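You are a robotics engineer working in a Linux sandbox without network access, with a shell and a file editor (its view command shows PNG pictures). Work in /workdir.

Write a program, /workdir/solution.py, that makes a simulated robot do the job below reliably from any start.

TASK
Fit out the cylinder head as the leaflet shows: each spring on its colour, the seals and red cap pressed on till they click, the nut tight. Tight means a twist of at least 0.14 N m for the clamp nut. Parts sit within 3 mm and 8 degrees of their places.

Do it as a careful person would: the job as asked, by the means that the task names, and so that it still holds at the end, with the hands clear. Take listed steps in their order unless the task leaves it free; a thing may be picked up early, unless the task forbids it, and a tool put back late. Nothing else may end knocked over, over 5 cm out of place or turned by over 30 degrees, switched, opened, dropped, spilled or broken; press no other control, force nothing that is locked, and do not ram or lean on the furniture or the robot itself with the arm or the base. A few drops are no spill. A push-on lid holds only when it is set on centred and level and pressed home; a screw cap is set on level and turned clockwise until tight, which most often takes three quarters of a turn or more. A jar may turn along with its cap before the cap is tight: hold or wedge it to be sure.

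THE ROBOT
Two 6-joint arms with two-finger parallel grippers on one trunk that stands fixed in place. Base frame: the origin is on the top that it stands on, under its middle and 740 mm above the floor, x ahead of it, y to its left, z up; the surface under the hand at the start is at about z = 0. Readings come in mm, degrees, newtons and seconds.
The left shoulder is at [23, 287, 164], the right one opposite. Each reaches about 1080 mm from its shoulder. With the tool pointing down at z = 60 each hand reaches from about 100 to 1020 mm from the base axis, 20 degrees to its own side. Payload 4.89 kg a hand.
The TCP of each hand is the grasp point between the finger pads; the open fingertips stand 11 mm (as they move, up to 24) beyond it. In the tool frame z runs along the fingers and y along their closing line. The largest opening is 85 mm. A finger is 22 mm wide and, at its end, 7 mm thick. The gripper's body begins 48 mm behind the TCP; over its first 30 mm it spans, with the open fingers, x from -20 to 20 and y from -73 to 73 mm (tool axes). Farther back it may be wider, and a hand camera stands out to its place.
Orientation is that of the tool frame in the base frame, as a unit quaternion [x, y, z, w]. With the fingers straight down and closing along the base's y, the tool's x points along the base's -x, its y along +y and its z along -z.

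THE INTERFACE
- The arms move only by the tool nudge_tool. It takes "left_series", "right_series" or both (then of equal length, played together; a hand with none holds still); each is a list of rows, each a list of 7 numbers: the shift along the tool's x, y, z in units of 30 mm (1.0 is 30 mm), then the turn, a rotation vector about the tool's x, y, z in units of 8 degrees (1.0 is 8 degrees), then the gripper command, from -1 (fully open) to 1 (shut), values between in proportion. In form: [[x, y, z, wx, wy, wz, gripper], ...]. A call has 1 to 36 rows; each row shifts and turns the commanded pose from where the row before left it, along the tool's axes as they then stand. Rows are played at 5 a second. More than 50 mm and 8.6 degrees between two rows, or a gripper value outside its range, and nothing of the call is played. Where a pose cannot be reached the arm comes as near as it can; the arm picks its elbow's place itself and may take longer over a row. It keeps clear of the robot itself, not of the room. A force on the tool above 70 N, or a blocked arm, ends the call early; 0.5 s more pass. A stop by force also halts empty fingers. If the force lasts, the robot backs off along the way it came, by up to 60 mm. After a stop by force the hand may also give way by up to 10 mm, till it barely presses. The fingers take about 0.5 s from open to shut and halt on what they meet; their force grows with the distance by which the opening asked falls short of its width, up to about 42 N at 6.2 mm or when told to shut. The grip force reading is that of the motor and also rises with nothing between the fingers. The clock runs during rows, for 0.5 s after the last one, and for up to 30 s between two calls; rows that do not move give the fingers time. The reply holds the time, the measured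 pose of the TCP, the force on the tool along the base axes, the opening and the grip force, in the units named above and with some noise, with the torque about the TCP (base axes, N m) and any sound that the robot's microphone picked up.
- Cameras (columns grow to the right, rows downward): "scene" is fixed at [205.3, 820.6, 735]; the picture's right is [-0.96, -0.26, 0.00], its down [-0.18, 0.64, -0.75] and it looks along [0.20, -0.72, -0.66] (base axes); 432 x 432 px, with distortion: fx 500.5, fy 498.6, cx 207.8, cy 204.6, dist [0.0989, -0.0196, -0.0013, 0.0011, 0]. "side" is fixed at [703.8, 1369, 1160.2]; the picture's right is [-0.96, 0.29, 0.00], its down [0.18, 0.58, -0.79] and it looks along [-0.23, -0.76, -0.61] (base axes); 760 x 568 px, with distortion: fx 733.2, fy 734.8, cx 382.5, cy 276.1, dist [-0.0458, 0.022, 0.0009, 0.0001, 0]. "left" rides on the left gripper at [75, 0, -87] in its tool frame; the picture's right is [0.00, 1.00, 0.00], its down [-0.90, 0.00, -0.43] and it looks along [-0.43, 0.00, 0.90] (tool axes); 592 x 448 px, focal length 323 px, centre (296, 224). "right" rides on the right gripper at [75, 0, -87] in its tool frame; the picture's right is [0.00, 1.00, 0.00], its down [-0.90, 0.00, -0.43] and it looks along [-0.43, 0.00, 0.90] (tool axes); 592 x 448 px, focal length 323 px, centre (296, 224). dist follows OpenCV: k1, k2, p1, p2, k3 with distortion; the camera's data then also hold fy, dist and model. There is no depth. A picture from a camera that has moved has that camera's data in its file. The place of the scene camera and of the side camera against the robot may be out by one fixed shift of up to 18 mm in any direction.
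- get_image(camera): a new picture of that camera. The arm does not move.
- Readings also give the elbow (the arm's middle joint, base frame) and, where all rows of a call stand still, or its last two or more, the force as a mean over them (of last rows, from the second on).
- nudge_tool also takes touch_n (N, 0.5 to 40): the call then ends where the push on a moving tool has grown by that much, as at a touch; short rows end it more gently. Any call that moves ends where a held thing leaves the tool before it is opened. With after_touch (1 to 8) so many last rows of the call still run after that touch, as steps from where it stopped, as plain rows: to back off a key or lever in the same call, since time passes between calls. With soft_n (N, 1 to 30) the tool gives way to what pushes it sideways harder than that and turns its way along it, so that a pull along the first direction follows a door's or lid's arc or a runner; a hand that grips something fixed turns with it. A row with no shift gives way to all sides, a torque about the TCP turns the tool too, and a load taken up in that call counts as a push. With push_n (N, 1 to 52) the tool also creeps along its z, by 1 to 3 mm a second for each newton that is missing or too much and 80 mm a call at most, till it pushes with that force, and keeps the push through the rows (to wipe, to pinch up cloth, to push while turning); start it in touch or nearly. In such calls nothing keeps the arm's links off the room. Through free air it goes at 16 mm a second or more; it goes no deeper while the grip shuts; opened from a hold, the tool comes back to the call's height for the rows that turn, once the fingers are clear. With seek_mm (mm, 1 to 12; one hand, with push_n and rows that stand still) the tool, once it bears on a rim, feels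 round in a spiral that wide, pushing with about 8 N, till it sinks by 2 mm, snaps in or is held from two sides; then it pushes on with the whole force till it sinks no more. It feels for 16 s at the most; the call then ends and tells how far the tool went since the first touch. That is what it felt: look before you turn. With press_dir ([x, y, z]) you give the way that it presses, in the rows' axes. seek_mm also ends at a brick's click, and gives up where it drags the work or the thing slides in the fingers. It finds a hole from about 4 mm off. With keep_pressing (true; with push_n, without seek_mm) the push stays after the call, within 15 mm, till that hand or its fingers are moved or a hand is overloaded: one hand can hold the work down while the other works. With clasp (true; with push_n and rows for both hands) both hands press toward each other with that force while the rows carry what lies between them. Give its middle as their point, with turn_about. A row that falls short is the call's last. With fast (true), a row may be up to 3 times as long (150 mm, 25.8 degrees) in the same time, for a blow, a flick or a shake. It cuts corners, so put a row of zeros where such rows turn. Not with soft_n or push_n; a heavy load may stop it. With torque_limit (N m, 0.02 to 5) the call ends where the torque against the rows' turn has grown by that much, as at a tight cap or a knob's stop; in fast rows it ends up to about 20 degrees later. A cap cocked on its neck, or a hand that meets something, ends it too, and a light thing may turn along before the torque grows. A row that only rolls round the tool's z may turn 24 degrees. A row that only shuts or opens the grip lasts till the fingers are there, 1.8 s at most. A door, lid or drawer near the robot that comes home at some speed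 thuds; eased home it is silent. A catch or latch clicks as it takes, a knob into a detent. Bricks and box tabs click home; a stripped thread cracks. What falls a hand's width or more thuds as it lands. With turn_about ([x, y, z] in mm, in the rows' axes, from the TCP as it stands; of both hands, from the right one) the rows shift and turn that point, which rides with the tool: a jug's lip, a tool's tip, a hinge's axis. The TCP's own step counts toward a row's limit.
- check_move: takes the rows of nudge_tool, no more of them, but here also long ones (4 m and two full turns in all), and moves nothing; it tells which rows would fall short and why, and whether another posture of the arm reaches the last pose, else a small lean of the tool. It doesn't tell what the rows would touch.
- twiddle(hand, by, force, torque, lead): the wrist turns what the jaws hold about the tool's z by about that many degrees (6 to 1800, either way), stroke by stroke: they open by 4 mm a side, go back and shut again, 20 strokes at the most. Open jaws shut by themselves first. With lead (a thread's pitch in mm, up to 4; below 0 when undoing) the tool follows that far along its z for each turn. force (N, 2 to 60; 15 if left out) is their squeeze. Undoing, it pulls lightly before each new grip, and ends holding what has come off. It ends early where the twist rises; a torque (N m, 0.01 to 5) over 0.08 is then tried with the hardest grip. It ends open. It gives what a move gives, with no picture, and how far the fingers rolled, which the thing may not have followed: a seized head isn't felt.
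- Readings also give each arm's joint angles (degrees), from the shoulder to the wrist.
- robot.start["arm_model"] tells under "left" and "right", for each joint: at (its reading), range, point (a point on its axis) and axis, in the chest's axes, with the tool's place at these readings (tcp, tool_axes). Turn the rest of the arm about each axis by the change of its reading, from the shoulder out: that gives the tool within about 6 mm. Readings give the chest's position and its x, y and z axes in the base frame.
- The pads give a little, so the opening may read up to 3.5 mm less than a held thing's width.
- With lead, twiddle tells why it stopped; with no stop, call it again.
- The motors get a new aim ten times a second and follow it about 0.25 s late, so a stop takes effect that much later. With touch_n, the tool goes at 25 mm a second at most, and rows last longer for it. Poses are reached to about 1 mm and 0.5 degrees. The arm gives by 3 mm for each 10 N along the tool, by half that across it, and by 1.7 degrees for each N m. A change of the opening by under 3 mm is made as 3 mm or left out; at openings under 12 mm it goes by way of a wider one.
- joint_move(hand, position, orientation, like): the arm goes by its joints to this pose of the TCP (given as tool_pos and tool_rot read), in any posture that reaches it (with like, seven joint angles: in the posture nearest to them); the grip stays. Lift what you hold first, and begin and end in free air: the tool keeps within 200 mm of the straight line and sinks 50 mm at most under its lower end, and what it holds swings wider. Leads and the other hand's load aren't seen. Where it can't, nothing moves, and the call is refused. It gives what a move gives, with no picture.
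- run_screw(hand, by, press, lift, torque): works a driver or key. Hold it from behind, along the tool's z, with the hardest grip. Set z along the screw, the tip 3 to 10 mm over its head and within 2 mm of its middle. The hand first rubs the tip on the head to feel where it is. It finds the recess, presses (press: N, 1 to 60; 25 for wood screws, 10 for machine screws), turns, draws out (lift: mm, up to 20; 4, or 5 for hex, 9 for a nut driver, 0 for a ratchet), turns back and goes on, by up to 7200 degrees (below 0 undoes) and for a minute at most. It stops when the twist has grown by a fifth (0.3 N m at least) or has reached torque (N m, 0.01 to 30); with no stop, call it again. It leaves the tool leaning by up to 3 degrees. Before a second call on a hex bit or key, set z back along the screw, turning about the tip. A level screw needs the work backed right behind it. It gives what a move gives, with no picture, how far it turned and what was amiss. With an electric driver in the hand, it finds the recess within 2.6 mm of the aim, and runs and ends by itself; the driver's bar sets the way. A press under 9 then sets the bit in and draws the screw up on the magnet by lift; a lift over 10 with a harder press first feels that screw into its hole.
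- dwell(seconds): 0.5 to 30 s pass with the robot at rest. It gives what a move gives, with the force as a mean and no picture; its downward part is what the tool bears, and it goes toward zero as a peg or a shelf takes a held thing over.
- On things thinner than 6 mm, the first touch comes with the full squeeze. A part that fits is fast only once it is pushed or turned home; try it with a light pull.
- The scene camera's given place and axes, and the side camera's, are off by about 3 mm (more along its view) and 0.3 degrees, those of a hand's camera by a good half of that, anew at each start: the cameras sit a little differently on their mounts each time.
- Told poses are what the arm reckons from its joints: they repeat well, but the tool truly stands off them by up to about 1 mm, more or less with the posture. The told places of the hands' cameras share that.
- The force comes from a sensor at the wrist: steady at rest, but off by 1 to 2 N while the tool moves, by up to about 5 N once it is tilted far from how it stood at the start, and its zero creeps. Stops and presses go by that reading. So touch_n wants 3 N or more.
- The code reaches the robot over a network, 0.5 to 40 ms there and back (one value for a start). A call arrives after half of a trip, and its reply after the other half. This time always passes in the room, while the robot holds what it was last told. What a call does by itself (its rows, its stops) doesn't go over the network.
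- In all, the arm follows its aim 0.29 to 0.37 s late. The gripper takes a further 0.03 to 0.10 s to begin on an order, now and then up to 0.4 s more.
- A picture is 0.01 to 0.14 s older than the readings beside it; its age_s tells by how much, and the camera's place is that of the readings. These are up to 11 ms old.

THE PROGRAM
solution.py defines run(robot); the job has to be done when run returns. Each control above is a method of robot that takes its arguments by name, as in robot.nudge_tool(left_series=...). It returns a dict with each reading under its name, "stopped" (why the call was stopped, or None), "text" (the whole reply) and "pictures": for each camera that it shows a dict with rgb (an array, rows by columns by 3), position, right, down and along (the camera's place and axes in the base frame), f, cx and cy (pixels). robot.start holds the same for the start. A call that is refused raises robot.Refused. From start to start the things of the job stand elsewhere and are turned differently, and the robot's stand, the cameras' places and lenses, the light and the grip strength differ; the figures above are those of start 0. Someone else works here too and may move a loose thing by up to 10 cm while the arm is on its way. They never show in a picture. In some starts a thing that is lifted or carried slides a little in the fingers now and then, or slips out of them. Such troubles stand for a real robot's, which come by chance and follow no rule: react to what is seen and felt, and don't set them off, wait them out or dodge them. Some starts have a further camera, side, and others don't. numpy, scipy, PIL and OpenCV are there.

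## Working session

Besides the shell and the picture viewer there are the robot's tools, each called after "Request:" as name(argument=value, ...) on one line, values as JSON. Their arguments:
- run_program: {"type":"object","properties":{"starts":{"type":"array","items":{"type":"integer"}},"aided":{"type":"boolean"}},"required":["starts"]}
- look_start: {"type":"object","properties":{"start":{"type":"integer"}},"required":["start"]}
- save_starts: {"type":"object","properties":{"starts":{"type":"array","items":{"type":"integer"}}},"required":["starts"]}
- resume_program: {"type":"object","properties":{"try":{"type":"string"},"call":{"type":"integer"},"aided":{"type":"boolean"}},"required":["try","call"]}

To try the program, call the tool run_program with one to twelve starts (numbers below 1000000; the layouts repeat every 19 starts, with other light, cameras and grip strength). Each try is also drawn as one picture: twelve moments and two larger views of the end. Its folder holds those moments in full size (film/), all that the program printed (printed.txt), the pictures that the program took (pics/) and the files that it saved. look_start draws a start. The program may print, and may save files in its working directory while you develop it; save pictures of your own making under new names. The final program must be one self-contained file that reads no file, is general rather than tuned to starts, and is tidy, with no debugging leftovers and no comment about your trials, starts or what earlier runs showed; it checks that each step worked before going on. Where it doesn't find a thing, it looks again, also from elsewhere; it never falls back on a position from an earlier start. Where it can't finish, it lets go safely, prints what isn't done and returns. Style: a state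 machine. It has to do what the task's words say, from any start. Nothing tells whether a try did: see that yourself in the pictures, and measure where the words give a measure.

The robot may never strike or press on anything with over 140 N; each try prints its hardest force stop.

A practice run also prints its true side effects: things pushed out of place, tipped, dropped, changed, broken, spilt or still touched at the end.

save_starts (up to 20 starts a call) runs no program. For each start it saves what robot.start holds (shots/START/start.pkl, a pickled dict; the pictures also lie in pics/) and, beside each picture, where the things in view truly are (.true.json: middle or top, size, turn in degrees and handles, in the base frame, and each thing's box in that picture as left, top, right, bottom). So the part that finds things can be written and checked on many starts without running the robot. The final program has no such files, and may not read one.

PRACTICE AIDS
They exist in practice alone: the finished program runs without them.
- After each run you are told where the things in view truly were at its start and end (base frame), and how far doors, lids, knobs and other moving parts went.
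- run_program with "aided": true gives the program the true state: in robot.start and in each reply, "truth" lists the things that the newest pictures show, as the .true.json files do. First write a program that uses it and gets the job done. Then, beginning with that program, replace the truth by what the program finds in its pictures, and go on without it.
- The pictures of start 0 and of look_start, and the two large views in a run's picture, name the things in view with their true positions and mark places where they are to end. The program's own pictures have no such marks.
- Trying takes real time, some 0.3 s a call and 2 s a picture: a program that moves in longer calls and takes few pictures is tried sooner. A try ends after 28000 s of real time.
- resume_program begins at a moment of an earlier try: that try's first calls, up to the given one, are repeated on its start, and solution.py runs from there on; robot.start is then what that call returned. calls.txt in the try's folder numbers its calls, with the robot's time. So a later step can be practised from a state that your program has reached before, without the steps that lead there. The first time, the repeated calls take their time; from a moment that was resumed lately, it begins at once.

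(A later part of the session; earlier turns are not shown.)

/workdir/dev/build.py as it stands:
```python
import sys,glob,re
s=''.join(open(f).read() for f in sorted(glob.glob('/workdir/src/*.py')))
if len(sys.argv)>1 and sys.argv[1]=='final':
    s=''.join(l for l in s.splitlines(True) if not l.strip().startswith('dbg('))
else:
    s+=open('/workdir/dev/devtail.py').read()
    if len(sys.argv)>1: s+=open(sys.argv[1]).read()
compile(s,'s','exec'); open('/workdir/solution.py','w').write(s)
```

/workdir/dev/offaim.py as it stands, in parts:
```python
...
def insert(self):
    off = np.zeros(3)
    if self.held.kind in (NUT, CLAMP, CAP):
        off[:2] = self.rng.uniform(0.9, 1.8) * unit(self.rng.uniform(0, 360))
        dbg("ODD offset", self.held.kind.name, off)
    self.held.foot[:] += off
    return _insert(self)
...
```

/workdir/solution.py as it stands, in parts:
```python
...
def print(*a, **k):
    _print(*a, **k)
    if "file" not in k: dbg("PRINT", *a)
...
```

Request:
run_program(starts=[19,21,24,27,30,32,35,37], aided=true)

```text
start 19: the program ran to its end; ended at 533 s after 281 calls; force stops 0; side effects: none; picture: runs/043_start19/film.png
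truly, at the start (base frame, mm): inlet spring middle [229.0, -37.0, 22.0], turned -68.0 degrees; valve retainer middle [476.0, 170.0, 6.0], turned -164.0 degrees; inlet spring middle [445.0, 452.0, 22.0], turned -93.0 degrees; valve retainer middle [199.0, 127.0, 6.0], turned 91.0 degrees; exhaust spring middle [244.0, 260.0, 22.0], turned 145.0 degrees; valve retainer middle [223.0, 75.0, 6.0], turned 156.0 degrees; exhaust spring middle [277.0, 405.0, 22.0], turned -110.0 degrees; valve retainer middle [366.0, 279.0, 6.0], turned 25.0 degrees; pencil injector middle [450.0, -190.0, 76.0], turned -90.0 degrees; injector clamp middle [305.0, -195.0, 5.0], turned -149.0 degrees; stem seal middle [488.0, -276.0, 8.0], turned -37.0 degrees; stem seal middle [157.0, -75.0, 8.0], turned 38.0 degrees; stem seal middle [226.0, -400.0, 8.0], turned 121.0 degrees; stem seal middle [404.0, -392.0, 8.0], turned -156.0 degrees; clamp nut middle [543.0, -127.0, 7.0], turned 173.0 degrees; injector cap middle [467.0, -120.0, 9.0], turned 103.0 degrees
truly, at the end (base frame, mm): inlet spring middle [229.0, -37.0, 22.0], turned -68.0 degrees; valve retainer middle [476.0, 170.0, 6.0], turned -164.0 degrees; inlet spring middle [445.0, 452.0, 22.0], turned -93.0 degrees; valve retainer middle [199.0, 127.0, 6.0], turned 91.0 degrees; exhaust spring middle [244.0, 260.0, 22.0], turned 145.0 degrees; valve retainer middle [223.0, 75.0, 6.0], turned 156.0 degrees; exhaust spring middle [277.0, 405.0, 22.0], turned -110.0 degrees; valve retainer middle [366.0, 279.0, 6.0], turned 25.0 degrees; pencil injector middle [370.0, 0.0, 82.0], turned -108.0 degrees; injector clamp middle [339.0, 0.0, 115.0], turned -91.0 degrees; stem seal middle [488.0, -276.0, 8.0], turned -37.0 degrees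; stem seal middle [157.0, -75.0, 8.0], turned 38.0 degrees; stem seal middle [226.0, -400.0, 8.0], turned 121.0 degrees; stem seal middle [404.0, -392.0, 8.0], turned -156.0 degrees; clamp nut middle [308.0, 0.0, 127.0], turned 132.0 degrees; injector cap middle [370.0, 0.0, 151.0], turned -27.0 degrees

start 21: the program ran to its end; ended at 489 s after 245 calls; force stops 0; side effects: none; picture: runs/043_start21/film.png
truly, at the start (base frame, mm): inlet spring middle [253.0, 203.0, 22.0], turned 101.0 degrees; valve retainer middle [345.0, 182.0, 6.0], turned -170.0 degrees; inlet spring middle [160.0, 8.0, 22.0], turned -176.0 degrees; valve retainer middle [281.0, 397.0, 6.0], turned -115.0 degrees; exhaust spring middle [324.0, 116.0, 22.0], turned 10.0 degrees; valve retainer middle [144.0, 76.0, 6.0], turned 137.0 degrees; exhaust spring middle [345.0, 274.0, 22.0], turned -31.0 degrees; valve retainer middle [139.0, 220.0, 6.0], turned -77.0 degrees; pencil injector middle [400.0, -240.0, 76.0], turned -90.0 degrees; injector clamp middle [440.0, -453.0, 5.0], turned -178.0 degrees; stem seal middle [253.0, -234.0, 8.0], turned 104.0 degrees; stem seal middle [290.0, -175.0, 8.0], turned -140.0 degrees; stem seal middle [567.0, -192.0, 8.0], turned 142.0 degrees; stem seal middle [275.0, -326.0, 8.0], turned -106.0 degrees; clamp nut middle [347.0, -288.0, 7.0], turned -88.0 degrees; injector cap middle [110.0, -168.0, 9.0], turned -158.0 degrees
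truly, at the end (base frame, mm): inlet spring middle [253.0, 203.0, 22.0], turned 101.0 degrees; valve retainer middle [345.0, 182.0, 6.0], turned -170.0 degrees; inlet spring middle [160.0, 8.0, 22.0], turned -176.0 degrees; valve retainer middle [281.0, 397.0, 6.0], turned -115.0 degrees; exhaust spring middle [324.0, 116.0, 22.0], turned 10.0 degrees; valve retainer middle [144.0, 76.0, 6.0], turned 137.0 degrees; exhaust spring middle [345.0, 274.0, 22.0], turned -31.0 degrees; valve retainer middle [139.0, 220.0, 6.0], turned -77.0 degrees; pencil injector middle [320.0, -50.0, 82.0], turned -105.0 degrees; injector clamp middle [289.0, -51.0, 115.0], turned -90.0 degrees; stem seal middle [253.0, -234.0, 8.0], turned 104.0 degrees; stem seal middle [290.0, -175.0, 8.0], turned -140.0 degrees; stem seal middle [567.0, -192.0, 8.0], turned 142.0 degrees; stem seal middle [275.0, -326.0, 8.0], turned -106.0 degrees; clamp nut middle [258.0, -50.0, 127.0], turned -106.0 degrees; injector cap middle [320.0, -50.0, 151.0], turned 148.0 degrees

start 24: the program ran to its end; ended at 589 s after 314 calls; force stops 0; side effects: none; picture: runs/043_start24/film.png
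truly, at the start (base frame, mm): inlet spring middle [308.0, 405.0, 22.0], turned -31.0 degrees; valve retainer middle [182.0, 343.0, 6.0], turned -66.0 degrees; inlet spring middle [330.0, 106.0, 22.0], turned 74.0 degrees; valve retainer middle [451.0, -47.0, 6.0], turned 115.0 degrees; exhaust spring middle [289.0, 267.0, 22.0], turned 91.0 degrees; valve retainer middle [464.0, 41.0, 6.0], turned 66.0 degrees; exhaust spring middle [456.0, 191.0, 22.0], turned 64.0 degrees; valve retainer middle [435.0, 363.0, 6.0], turned -123.0 degrees; pencil injector middle [400.0, -240.0, 76.0], turned -90.0 degrees; injector clamp middle [173.0, 36.0, 5.0], turned 173.0 degrees; stem seal middle [219.0, 76.0, 8.0], turned 119.0 degrees; stem seal middle [171.0, -219.0, 8.0], turned -149.0 degrees; stem seal middle [110.0, -287.0, 8.0], turned -69.0 degrees; stem seal middle [191.0, -375.0, 8.0], turned 116.0 degrees; clamp nut middle [294.0, -318.0, 7.0], turned -100.0 degrees; injector cap middle [253.0, -292.0, 9.0], turned 18.0 degrees
truly, at the end (base frame, mm): inlet spring middle [308.0, 405.0, 22.0], turned -31.0 degrees; valve retainer middle [182.0, 343.0, 6.0], turned -66.0 degrees; inlet spring middle [330.0, 106.0, 22.0], turned 74.0 degrees; valve retainer middle [451.0, -47.0, 6.0], turned 115.0 degrees; exhaust spring middle [289.0, 267.0, 22.0], turned 91.0 degrees; valve retainer middle [464.0, 41.0, 6.0], turned 66.0 degrees; exhaust spring middle [456.0, 191.0, 22.0], turned 64.0 degrees; valve retainer middle [435.0, 363.0, 6.0], turned -123.0 degrees; pencil injector middle [320.0, -50.0, 82.0], turned -96.0 degrees; injector clamp middle [289.0, -51.0, 115.0], turned -90.0 degrees; stem seal middle [219.0, 76.0, 8.0], turned 119.0 degrees; stem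 seal middle [171.0, -219.0, 8.0], turned -149.0 degrees; stem seal middle [110.0, -287.0, 8.0], turned -69.0 degrees; stem seal middle [191.0, -375.0, 8.0], turned 116.0 degrees; clamp nut middle [258.0, -50.0, 127.0], turned -104.0 degrees; injector cap middle [320.0, -50.0, 151.0], turned 38.0 degrees

start 27: the program ran to its end; ended at 506 s after 270 calls; force stops 0; side effects: none; picture: runs/043_start27/film.png
truly, at the start (base frame, mm): inlet spring middle [305.0, 416.0, 22.0], turned 169.0 degrees; valve retainer middle [185.0, -121.0, 6.0], turned 41.0 degrees; inlet spring middle [167.0, 222.0, 22.0], turned 70.0 degrees; valve retainer middle [462.0, 370.0, 6.0], turned 142.0 degrees; exhaust spring middle [403.0, 191.0, 22.0], turned -169.0 degrees; valve retainer middle [320.0, 177.0, 6.0], turned -165.0 degrees; exhaust spring middle [279.0, 270.0, 22.0], turned 175.0 degrees; valve retainer middle [387.0, 247.0, 6.0], turned 163.0 degrees; pencil injector middle [450.0, -140.0, 76.0], turned -90.0 degrees; injector clamp middle [546.0, -152.0, 5.0], turned -102.0 degrees; stem seal middle [442.0, -208.0, 8.0], turned -176.0 degrees; stem seal middle [315.0, -113.0, 8.0], turned 120.0 degrees; stem seal middle [358.0, -302.0, 8.0], turned 103.0 degrees; stem seal middle [227.0, -304.0, 8.0], turned -13.0 degrees; clamp nut middle [261.0, -173.0, 7.0], turned 90.0 degrees; injector cap middle [448.0, -375.0, 9.0], turned -175.0 degrees
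truly, at the end (base frame, mm): inlet spring middle [305.0, 416.0, 22.0], turned 169.0 degrees; valve retainer middle [185.0, -121.0, 6.0], turned 41.0 degrees; inlet spring middle [167.0, 222.0, 22.0], turned 70.0 degrees; valve retainer middle [462.0, 370.0, 6.0], turned 142.0 degrees; exhaust spring middle [403.0, 191.0, 22.0], turned -169.0 degrees; valve retainer middle [320.0, 177.0, 6.0], turned -165.0 degrees; exhaust spring middle [279.0, 270.0, 22.0], turned 175.0 degrees; valve retainer middle [387.0, 247.0, 6.0], turned 163.0 degrees; pencil injector middle [370.0, 50.0, 82.0], turned -106.0 degrees; injector clamp middle [340.0, 49.0, 115.0], turned -90.0 degrees; stem seal middle [442.0, -208.0, 8.0], turned -176.0 degrees; stem seal middle [315.0, -113.0, 8.0], turned 120.0 degrees; stem seal middle [358.0, -302.0, 8.0], turned 103.0 degrees; stem seal middle [227.0, -304.0, 8.0], turned -13.0 degrees; clamp nut middle [308.0, 50.0, 127.0], turned 72.0 degrees; injector cap middle [370.0, 50.0, 151.0], turned -166.0 degrees

start 30: the program ran to its end; ended at 621 s after 347 calls; force stops 0; side effects: none; picture: runs/043_start30/film.png
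truly, at the start (base frame, mm): inlet spring middle [352.0, 171.0, 22.0], turned 146.0 degrees; valve retainer middle [419.0, 427.0, 6.0], turned 163.0 degrees; inlet spring middle [204.0, 237.0, 22.0], turned 171.0 degrees; valve retainer middle [341.0, 339.0, 6.0], turned 38.0 degrees; exhaust spring middle [238.0, 472.0, 22.0], turned -34.0 degrees; valve retainer middle [316.0, 246.0, 6.0], turned -54.0 degrees; exhaust spring middle [363.0, 486.0, 22.0], turned 77.0 degrees; valve retainer middle [424.0, 262.0, 6.0], turned -168.0 degrees; pencil injector middle [450.0, -190.0, 76.0], turned -90.0 degrees; injector clamp middle [322.0, -119.0, 5.0], turned 91.0 degrees; stem seal middle [237.0, -332.0, 8.0], turned 144.0 degrees; stem seal middle [350.0, -214.0, 8.0], turned -74.0 degrees; stem seal middle [196.0, -102.0, 8.0], turned -75.0 degrees; clamp nut middle [545.0, -234.0, 7.0], turned 19.0 degrees; injector cap middle [229.0, -415.0, 9.0], turned -70.0 degrees; leaflet middle [609.0, 130.0, 133.0], turned -99.0 degrees
truly, at the end (base frame, mm): inlet spring middle [352.0, 171.0, 22.0], turned 146.0 degrees; valve retainer middle [419.0, 427.0, 6.0], turned 163.0 degrees; inlet spring middle [204.0, 237.0, 22.0], turned 171.0 degrees; valve retainer middle [341.0, 339.0, 6.0], turned 38.0 degrees; exhaust spring middle [238.0, 472.0, 22.0], turned -34.0 degrees; valve retainer middle [316.0, 246.0, 6.0], turned -54.0 degrees; exhaust spring middle [363.0, 486.0, 22.0], turned 77.0 degrees; valve retainer middle [424.0, 262.0, 6.0], turned -168.0 degrees; pencil injector middle [370.0, 0.0, 82.0], turned -107.0 degrees; injector clamp middle [340.0, 0.0, 115.0], turned -91.0 degrees; stem seal middle [237.0, -332.0, 8.0], turned 144.0 degrees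; stem seal middle [350.0, -214.0, 8.0], turned -74.0 degrees; stem seal middle [196.0, -102.0, 8.0], turned -75.0 degrees; stem seal middle [444.0, -130.0, 8.0], turned 172.0 degrees; clamp nut middle [308.0, 0.0, 127.0], turned 15.0 degrees; injector cap middle [370.0, 0.0, 151.0], turned -53.0 degrees

start 32: the program ran to its end; ended at 586 s after 308 calls; force stops 0; side effects: none; picture: runs/043_start32/film.png
truly, at the start (base frame, mm): inlet spring middle [242.0, 179.0, 22.0], turned 105.0 degrees; valve retainer middle [66.0, 115.0, 6.0], turned 159.0 degrees; inlet spring middle [117.0, -26.0, 22.0], turned -86.0 degrees; valve retainer middle [334.0, 335.0, 6.0], turned 177.0 degrees; exhaust spring middle [421.0, 143.0, 22.0], turned -46.0 degrees; valve retainer middle [355.0, 189.0, 6.0], turned -72.0 degrees; exhaust spring middle [283.0, 262.0, 22.0], turned -8.0 degrees; valve retainer middle [462.0, 414.0, 6.0], turned -159.0 degrees; pencil injector middle [350.0, -190.0, 76.0], turned -90.0 degrees; injector clamp middle [315.0, -310.0, 5.0], turned 174.0 degrees; stem seal middle [270.0, -407.0, 8.0], turned 86.0 degrees; stem seal middle [69.0, -120.0, 8.0], turned -179.0 degrees; stem seal middle [121.0, -108.0, 8.0], turned 17.0 degrees; stem seal middle [178.0, -310.0, 8.0], turned 108.0 degrees; clamp nut middle [192.0, -232.0, 7.0], turned -143.0 degrees; injector cap middle [415.0, -89.0, 9.0], turned -13.0 degrees
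truly, at the end (base frame, mm): inlet spring middle [242.0, 179.0, 22.0], turned 105.0 degrees; valve retainer middle [66.0, 115.0, 6.0], turned 159.0 degrees; inlet spring middle [117.0, -26.0, 22.0], turned -86.0 degrees; valve retainer middle [334.0, 335.0, 6.0], turned 177.0 degrees; exhaust spring middle [421.0, 143.0, 22.0], turned -46.0 degrees; valve retainer middle [355.0, 189.0, 6.0], turned -72.0 degrees; exhaust spring middle [283.0, 262.0, 22.0], turned -8.0 degrees; valve retainer middle [462.0, 414.0, 6.0], turned -159.0 degrees; pencil injector middle [270.0, 0.0, 82.0], turned -113.0 degrees; injector clamp middle [240.0, 0.0, 115.0], turned -91.0 degrees; stem seal middle [270.0, -407.0, 8.0], turned 86.0 degrees; stem seal middle [69.0, -120.0, 8.0], turned -179.0 degrees; stem seal middle [121.0, -108.0, 8.0], turned 17.0 degrees; stem seal middle [178.0, -310.0, 8.0], turned 108.0 degrees; clamp nut middle [208.0, 0.0, 127.0], turned -168.0 degrees; injector cap middle [270.0, 0.0, 151.0], turned -25.0 degrees

start 35: the program ran to its end; ended at 560 s after 319 calls; force stops 0; side effects: none; picture: runs/043_start35/film.png
truly, at the start (base frame, mm): inlet spring middle [375.0, 339.0, 22.0], turned -53.0 degrees; valve retainer middle [251.0, 193.0, 6.0], turned 49.0 degrees; inlet spring middle [267.0, 259.0, 22.0], turned 142.0 degrees; valve retainer middle [169.0, 121.0, 6.0], turned -166.0 degrees; exhaust spring middle [152.0, 226.0, 22.0], turned -60.0 degrees; valve retainer middle [227.0, 79.0, 6.0], turned -41.0 degrees; exhaust spring middle [445.0, 228.0, 22.0], turned 114.0 degrees; valve retainer middle [542.0, 164.0, 6.0], turned 83.0 degrees; pencil injector middle [450.0, -190.0, 76.0], turned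 -90.0 degrees; injector clamp middle [196.0, -406.0, 5.0], turned 106.0 degrees; stem seal middle [502.0, -107.0, 8.0], turned -28.0 degrees; stem seal middle [215.0, -61.0, 8.0], turned 110.0 degrees; stem seal middle [560.0, -150.0, 8.0], turned 87.0 degrees; stem seal middle [215.0, -251.0, 8.0], turned -170.0 degrees; clamp nut middle [418.0, -144.0, 7.0], turned 91.0 degrees; injector cap middle [439.0, -294.0, 9.0], turned 71.0 degrees
truly, at the end (base frame, mm): inlet spring middle [375.0, 339.0, 22.0], turned -53.0 degrees; valve retainer middle [251.0, 193.0, 6.0], turned 49.0 degrees; inlet spring middle [267.0, 259.0, 22.0], turned 142.0 degrees; valve retainer middle [169.0, 121.0, 6.0], turned -166.0 degrees; exhaust spring middle [152.0, 226.0, 22.0], turned -60.0 degrees; valve retainer middle [227.0, 79.0, 6.0], turned -41.0 degrees; exhaust spring middle [445.0, 228.0, 22.0], turned 114.0 degrees; valve retainer middle [542.0, 164.0, 6.0], turned 83.0 degrees; pencil injector middle [370.0, 0.0, 82.0], turned -105.0 degrees; injector clamp middle [339.0, 0.0, 115.0], turned -91.0 degrees; stem seal middle [502.0, -107.0, 8.0], turned -28.0 degrees; stem seal middle [215.0, -61.0, 8.0], turned 110.0 degrees; stem seal middle [560.0, -150.0, 8.0], turned 87.0 degrees; stem seal middle [215.0, -251.0, 8.0], turned -170.0 degrees; clamp nut middle [308.0, 0.0, 127.0], turned -47.0 degrees; injector cap middle [370.0, 0.0, 151.0], turned 68.0 degrees

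start 37: the program ran to its end; ended at 563 s after 291 calls; force stops 0; side effects: none; picture: runs/043_start37/film.png
truly, at the start (base frame, mm): inlet spring middle [172.0, 142.0, 22.0], turned -38.0 degrees; valve retainer middle [252.0, -131.0, 6.0], turned -48.0 degrees; inlet spring middle [297.0, 168.0, 22.0], turned -137.0 degrees; valve retainer middle [309.0, 341.0, 6.0], turned -69.0 degrees; exhaust spring middle [-59.0, 140.0, 22.0], turned 157.0 degrees; valve retainer middle [295.0, 223.0, 6.0], turned 0.0 degrees; exhaust spring middle [229.0, 270.0, 22.0], turned 6.0 degrees; valve retainer middle [58.0, 142.0, 6.0], turned -148.0 degrees; pencil injector middle [250.0, -190.0, 76.0], turned -90.0 degrees; injector clamp middle [340.0, -255.0, 5.0], turned 103.0 degrees; stem seal middle [42.0, -157.0, 8.0], turned 57.0 degrees; stem seal middle [295.0, -455.0, 8.0], turned 151.0 degrees; stem seal middle [303.0, -115.0, 8.0], turned -26.0 degrees; stem seal middle [313.0, -187.0, 8.0], turned -32.0 degrees; clamp nut middle [308.0, -37.0, 7.0], turned -179.0 degrees; leaflet middle [492.0, 168.0, 133.0], turned -99.0 degrees
truly, at the end (base frame, mm): inlet spring middle [172.0, 142.0, 22.0], turned -38.0 degrees; valve retainer middle [252.0, -131.0, 6.0], turned -48.0 degrees; inlet spring middle [297.0, 168.0, 22.0], turned -137.0 degrees; valve retainer middle [309.0, 341.0, 6.0], turned -69.0 degrees; exhaust spring middle [-59.0, 140.0, 22.0], turned 157.0 degrees; valve retainer middle [295.0, 223.0, 6.0], turned 0.0 degrees; exhaust spring middle [229.0, 270.0, 22.0], turned 6.0 degrees; valve retainer middle [58.0, 142.0, 6.0], turned -148.0 degrees; pencil injector middle [170.0, -1.0, 82.0], turned -113.0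 degrees; injector clamp middle [140.0, -1.0, 115.0], turned -90.0 degrees; stem seal middle [42.0, -157.0, 8.0], turned 57.0 degrees; stem seal middle [295.0, -455.0, 8.0], turned 151.0 degrees; stem seal middle [303.0, -115.0, 8.0], turned -26.0 degrees; stem seal middle [313.0, -187.0, 8.0], turned -32.0 degrees; clamp nut middle [108.0, -1.0, 127.0], turned 133.0 degrees; injector cap middle [170.0, -1.0, 151.0], turned -176.0 degrees
```

```bash
cd /workdir && for d in runs/043_*; do echo $d; grep -h "ODD offset\|felt\|sought\|Setback" $d/dbg.txt | sed 's/^[0-9]* //; s/  */ /g' | tail -n +2 | tr '\n' ' ' | sed 's/ODD offset/\n  /g' | grep -v '^$' | cut -c1-190; done; grep -h twists runs/043_*/dbg.txt | cut -c1-90
```

```text
runs/043_start19
   clamp [-1.15 0.13 0. ] felt [ 1.44 0.83 -0.3 ] [-0.2 -0.7 1.2] 
   nut [1.23 0.03 0. ] felt [-0.81 0.04 0.1 ] [-0.7 -0.9 1. ] 
   cap [0.49 0.76 0. ] felt [-0.64 0.73 7.9 ] [-0.5 -0.7 -0.2] sought [-0.95 1.55 -0.11] [-0.9 -1.1 2. ] 
runs/043_start21
   clamp [0.26 1.76 0. ] felt [-0. 0.9 0.1] [-1.1 0.3 0.2] 
   nut [-1.35 0.87 0. ] felt [1.29 0.61 0.02] [0.3 0.1 0.8] 
   cap [ 1.14 -0.25 0. ] felt [-0.43 -0.49 7.71] [-2.5 -0.7 -0.9] sought [-0.5 -0.19 -0.6 ] [0. 0.1 0.3] 
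runs/043_start24
   clamp [-0.54 1.26 0. ] felt [0.07 0.21 0.2 ] [-0.1 0.7 1.1] 
   nut [-1.39 -1.02 0. ] felt [ 1.21 -0.94 2.71] [ 1.5 -0.8 -0.7] 
   cap [-0.7 1.59 0. ] felt [ 0.39 -0.13 9.91] [0.1 1.7 0.2] sought [ 1.21 1.79 -0. ] [-0.2 -0.5 0.9] 
runs/043_start27
   clamp [1.31 0.89 0. ] felt [-0.46 0.34 0. ] [-3. 1.6 2. ] 
   nut [0.07 1.05 0. ] felt [-0.35 0.83 0. ] [0.5 0.1 1.7] 
   cap [0.72 0.96 0. ] felt [-0.41 0.59 -0.2 ] [-0.1 0.6 1.7] 
runs/043_start30
   clamp [-0.98 1.09 0. ] felt [-0.07 0.03 0.41] [-0.6 -1.4 1.4] 
   nut [-0.91 -0.91 0. ] felt [ 0.12 -0.24 4.3 ] [-0.6 -2.4 0.3] 
   cap [-1.4 0.38 0. ] felt [ 0.6 -0.17 9.01] [ 0.8 -0.6 0. ] sought [ 1.89 1.14 -0.1 ] [ 0. -2.5 1.4] 
runs/043_start32
   clamp [ 0.29 -1.21 0. ] felt [0.33 0.42 5.6 ] [ 0.3 0.6 -1.9] sought [0.33 2.71 0.09] [ 0. -0.2 0.1] 
   nut [1.77 0.1 0. ] felt [0.26 0.69 6.69] [-0.3 0.2 0.4] sought [-2.11 0.18 -0.2 ] [-0.4 0.7 1.1] 
   cap [0.99 0.11 0. ] felt [-0.29 0.34 -0.29] [-0.1 0.3 1.2] 
runs/043_start35
   clamp [1.24 1.23 0. ] felt [ 0.78 -0.42 -0.2 ] [ 1.3 -0.2 1.1] 
   nut [-0.93 -1.45 0. ] felt [ 0.67 -0.62 5.51] [ 0.3 -2.5 -0.9] sought [ 0.54 -0.94 -0.11] [0.7 0.3 0.1] 
   cap [ 1.02 -0.16 0. ] felt [-0.28 -0.39 9.5 ] [ 1. 0. -0.6] sought [-2.39 -0.33 0.19] [1.2 0.1 0.7] 
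runs/043_start37
   clamp [ 0.01 -1.03 0. ] felt [ 0.61 0.53 -0.3 ] [-0.9 0.6 1.8] 
   nut [0.19 1.57 0. ] felt [0.06 1.27 0.01] [-0.3 4.1 0.1] 
   cap [0.99 1.48 0. ] felt [-0.01 1.38 -0.09] [-0.8 1.3 2.2] 
220 twists 0.0 [0.   0.19 0.25 0.27 0.3  0.29 0.27 0.28 0.26 0.24] 18.2 39.6 -28.6
193 twists -0.02 [0.   0.17 0.27 0.29 0.32 0.38] 17.5 47.3 -18.89
227 twists -0.02 [0.   0.18 0.26 0.21 0.21 0.24 0.21 0.21 0.2  0.19] 18.9 26.6 -29.07
210 twists 0.01 [0.   0.14 0.2  0.22 0.27 0.33 0.33 0.36] 17.6 43.0 -22.73
252 twists 0.0 [0.   0.03 0.23 0.26 0.27 0.28 0.24 0.24 0.22 0.22] 18.9 34.5 -27.29
254 twists 0.01 [0.   0.19 0.23 0.27 0.29 0.27 0.27 0.27 0.24 0.23] 18.9 34.9 -30.16
258 twists -0.0 [0.   0.21 0.27 0.24 0.24 0.29 0.33 0.3  0.3  0.26] 18.4 38.0 -26.13
207 twists -0.01 [0.   0.18 0.28 0.27 0.26 0.36] 17.7 40.9 -20.51
```

```bash
cd /workdir && python dev/build.py final && cp solution.py dev/final_v6.py && grep -n "dbg\|pickle\|open(\|truth\|TODO\|start [0-9]\|trial" solution.py; awk 'length>120' solution.py; grep -n "#" solution.py | cut -c1-150; grep -n "print(" solution.py; wc -l solution.py; python -c "import solution; print(solution.run)"
```

```text
332:        def misses(trial):
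334:                camera.mount = trial[4:]
335:            centres, radii = placed(table[:, :2], trial), table[:, 3] + trial[3] * table[:, 4]
340:        def with_priors(trial):
341:            drift = (trial[4:] - first_mount) * np.repeat([0.3, 5.0], 3) if calibrate else []
342:            bounded = span / 4 * np.arctan(misses(trial) * 4 / span)
343:            return np.r_[bounded, 0.01 * (trial[2] - place[2]), 0.5 * trial[3], drift]
19:# ---------------------------------------------------------------- geometry
76:# ---------------------------------------------------------------- the parts
78:# A circular edge of a flat face; side is 1 where the face lies inside it, -1 for a hole.
80:# A round piece of a part, standing at x along the part from height low to height high.
82:# The fingers close on a part at the height pinch_z, where it has this width; rests are its stable tilts.
87:# Paints as red, green and blue, in multiples of the mat's.
159:# The cylinder head, in its own axes: the stud lies behind the injector bore, the blue rings left.
168:# What stands on the deck of the bare head, as upright cylinders: x, y, radius, top.
173:# The heights of a part's foot where it meets its guide, where it comes to rest by itself, and where
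174:# it is home; straddle is the opening at which the fingertips bear on its top.
185:# ---------------------------------------------------------------- seeing
187:# Colours as log(red / green) and log(blue / green), counted from those of the bench mat.
571:# ---------------------------------------------------------------- the hands
756:# ---------------------------------------------------------------- the map of the bench
762:# The robot's own mast as upright cylinders: its foot, its bracket, and its pole, which leans back.
934:# ---------------------------------------------------------------- planning
942:# The spot near the injector's centre of gravity, and its width there.
945:# swing: the change of pitch before the part is set down again; None if it can go straight to the head.
1132:# ---------------------------------------------------------------- the job
1143:# Twists in N m. A turning nut resists far more than it holds at rest, hence the margin over the 0.14 asked for.
1176:    # ---- helpers
1299:    # ---- states
1170:                print(f"Setback: {setback}")
1174:            print(f"Not done: {step.kind.name}")
1617 solution.py
<function run at 0x7f9943310c20>
```

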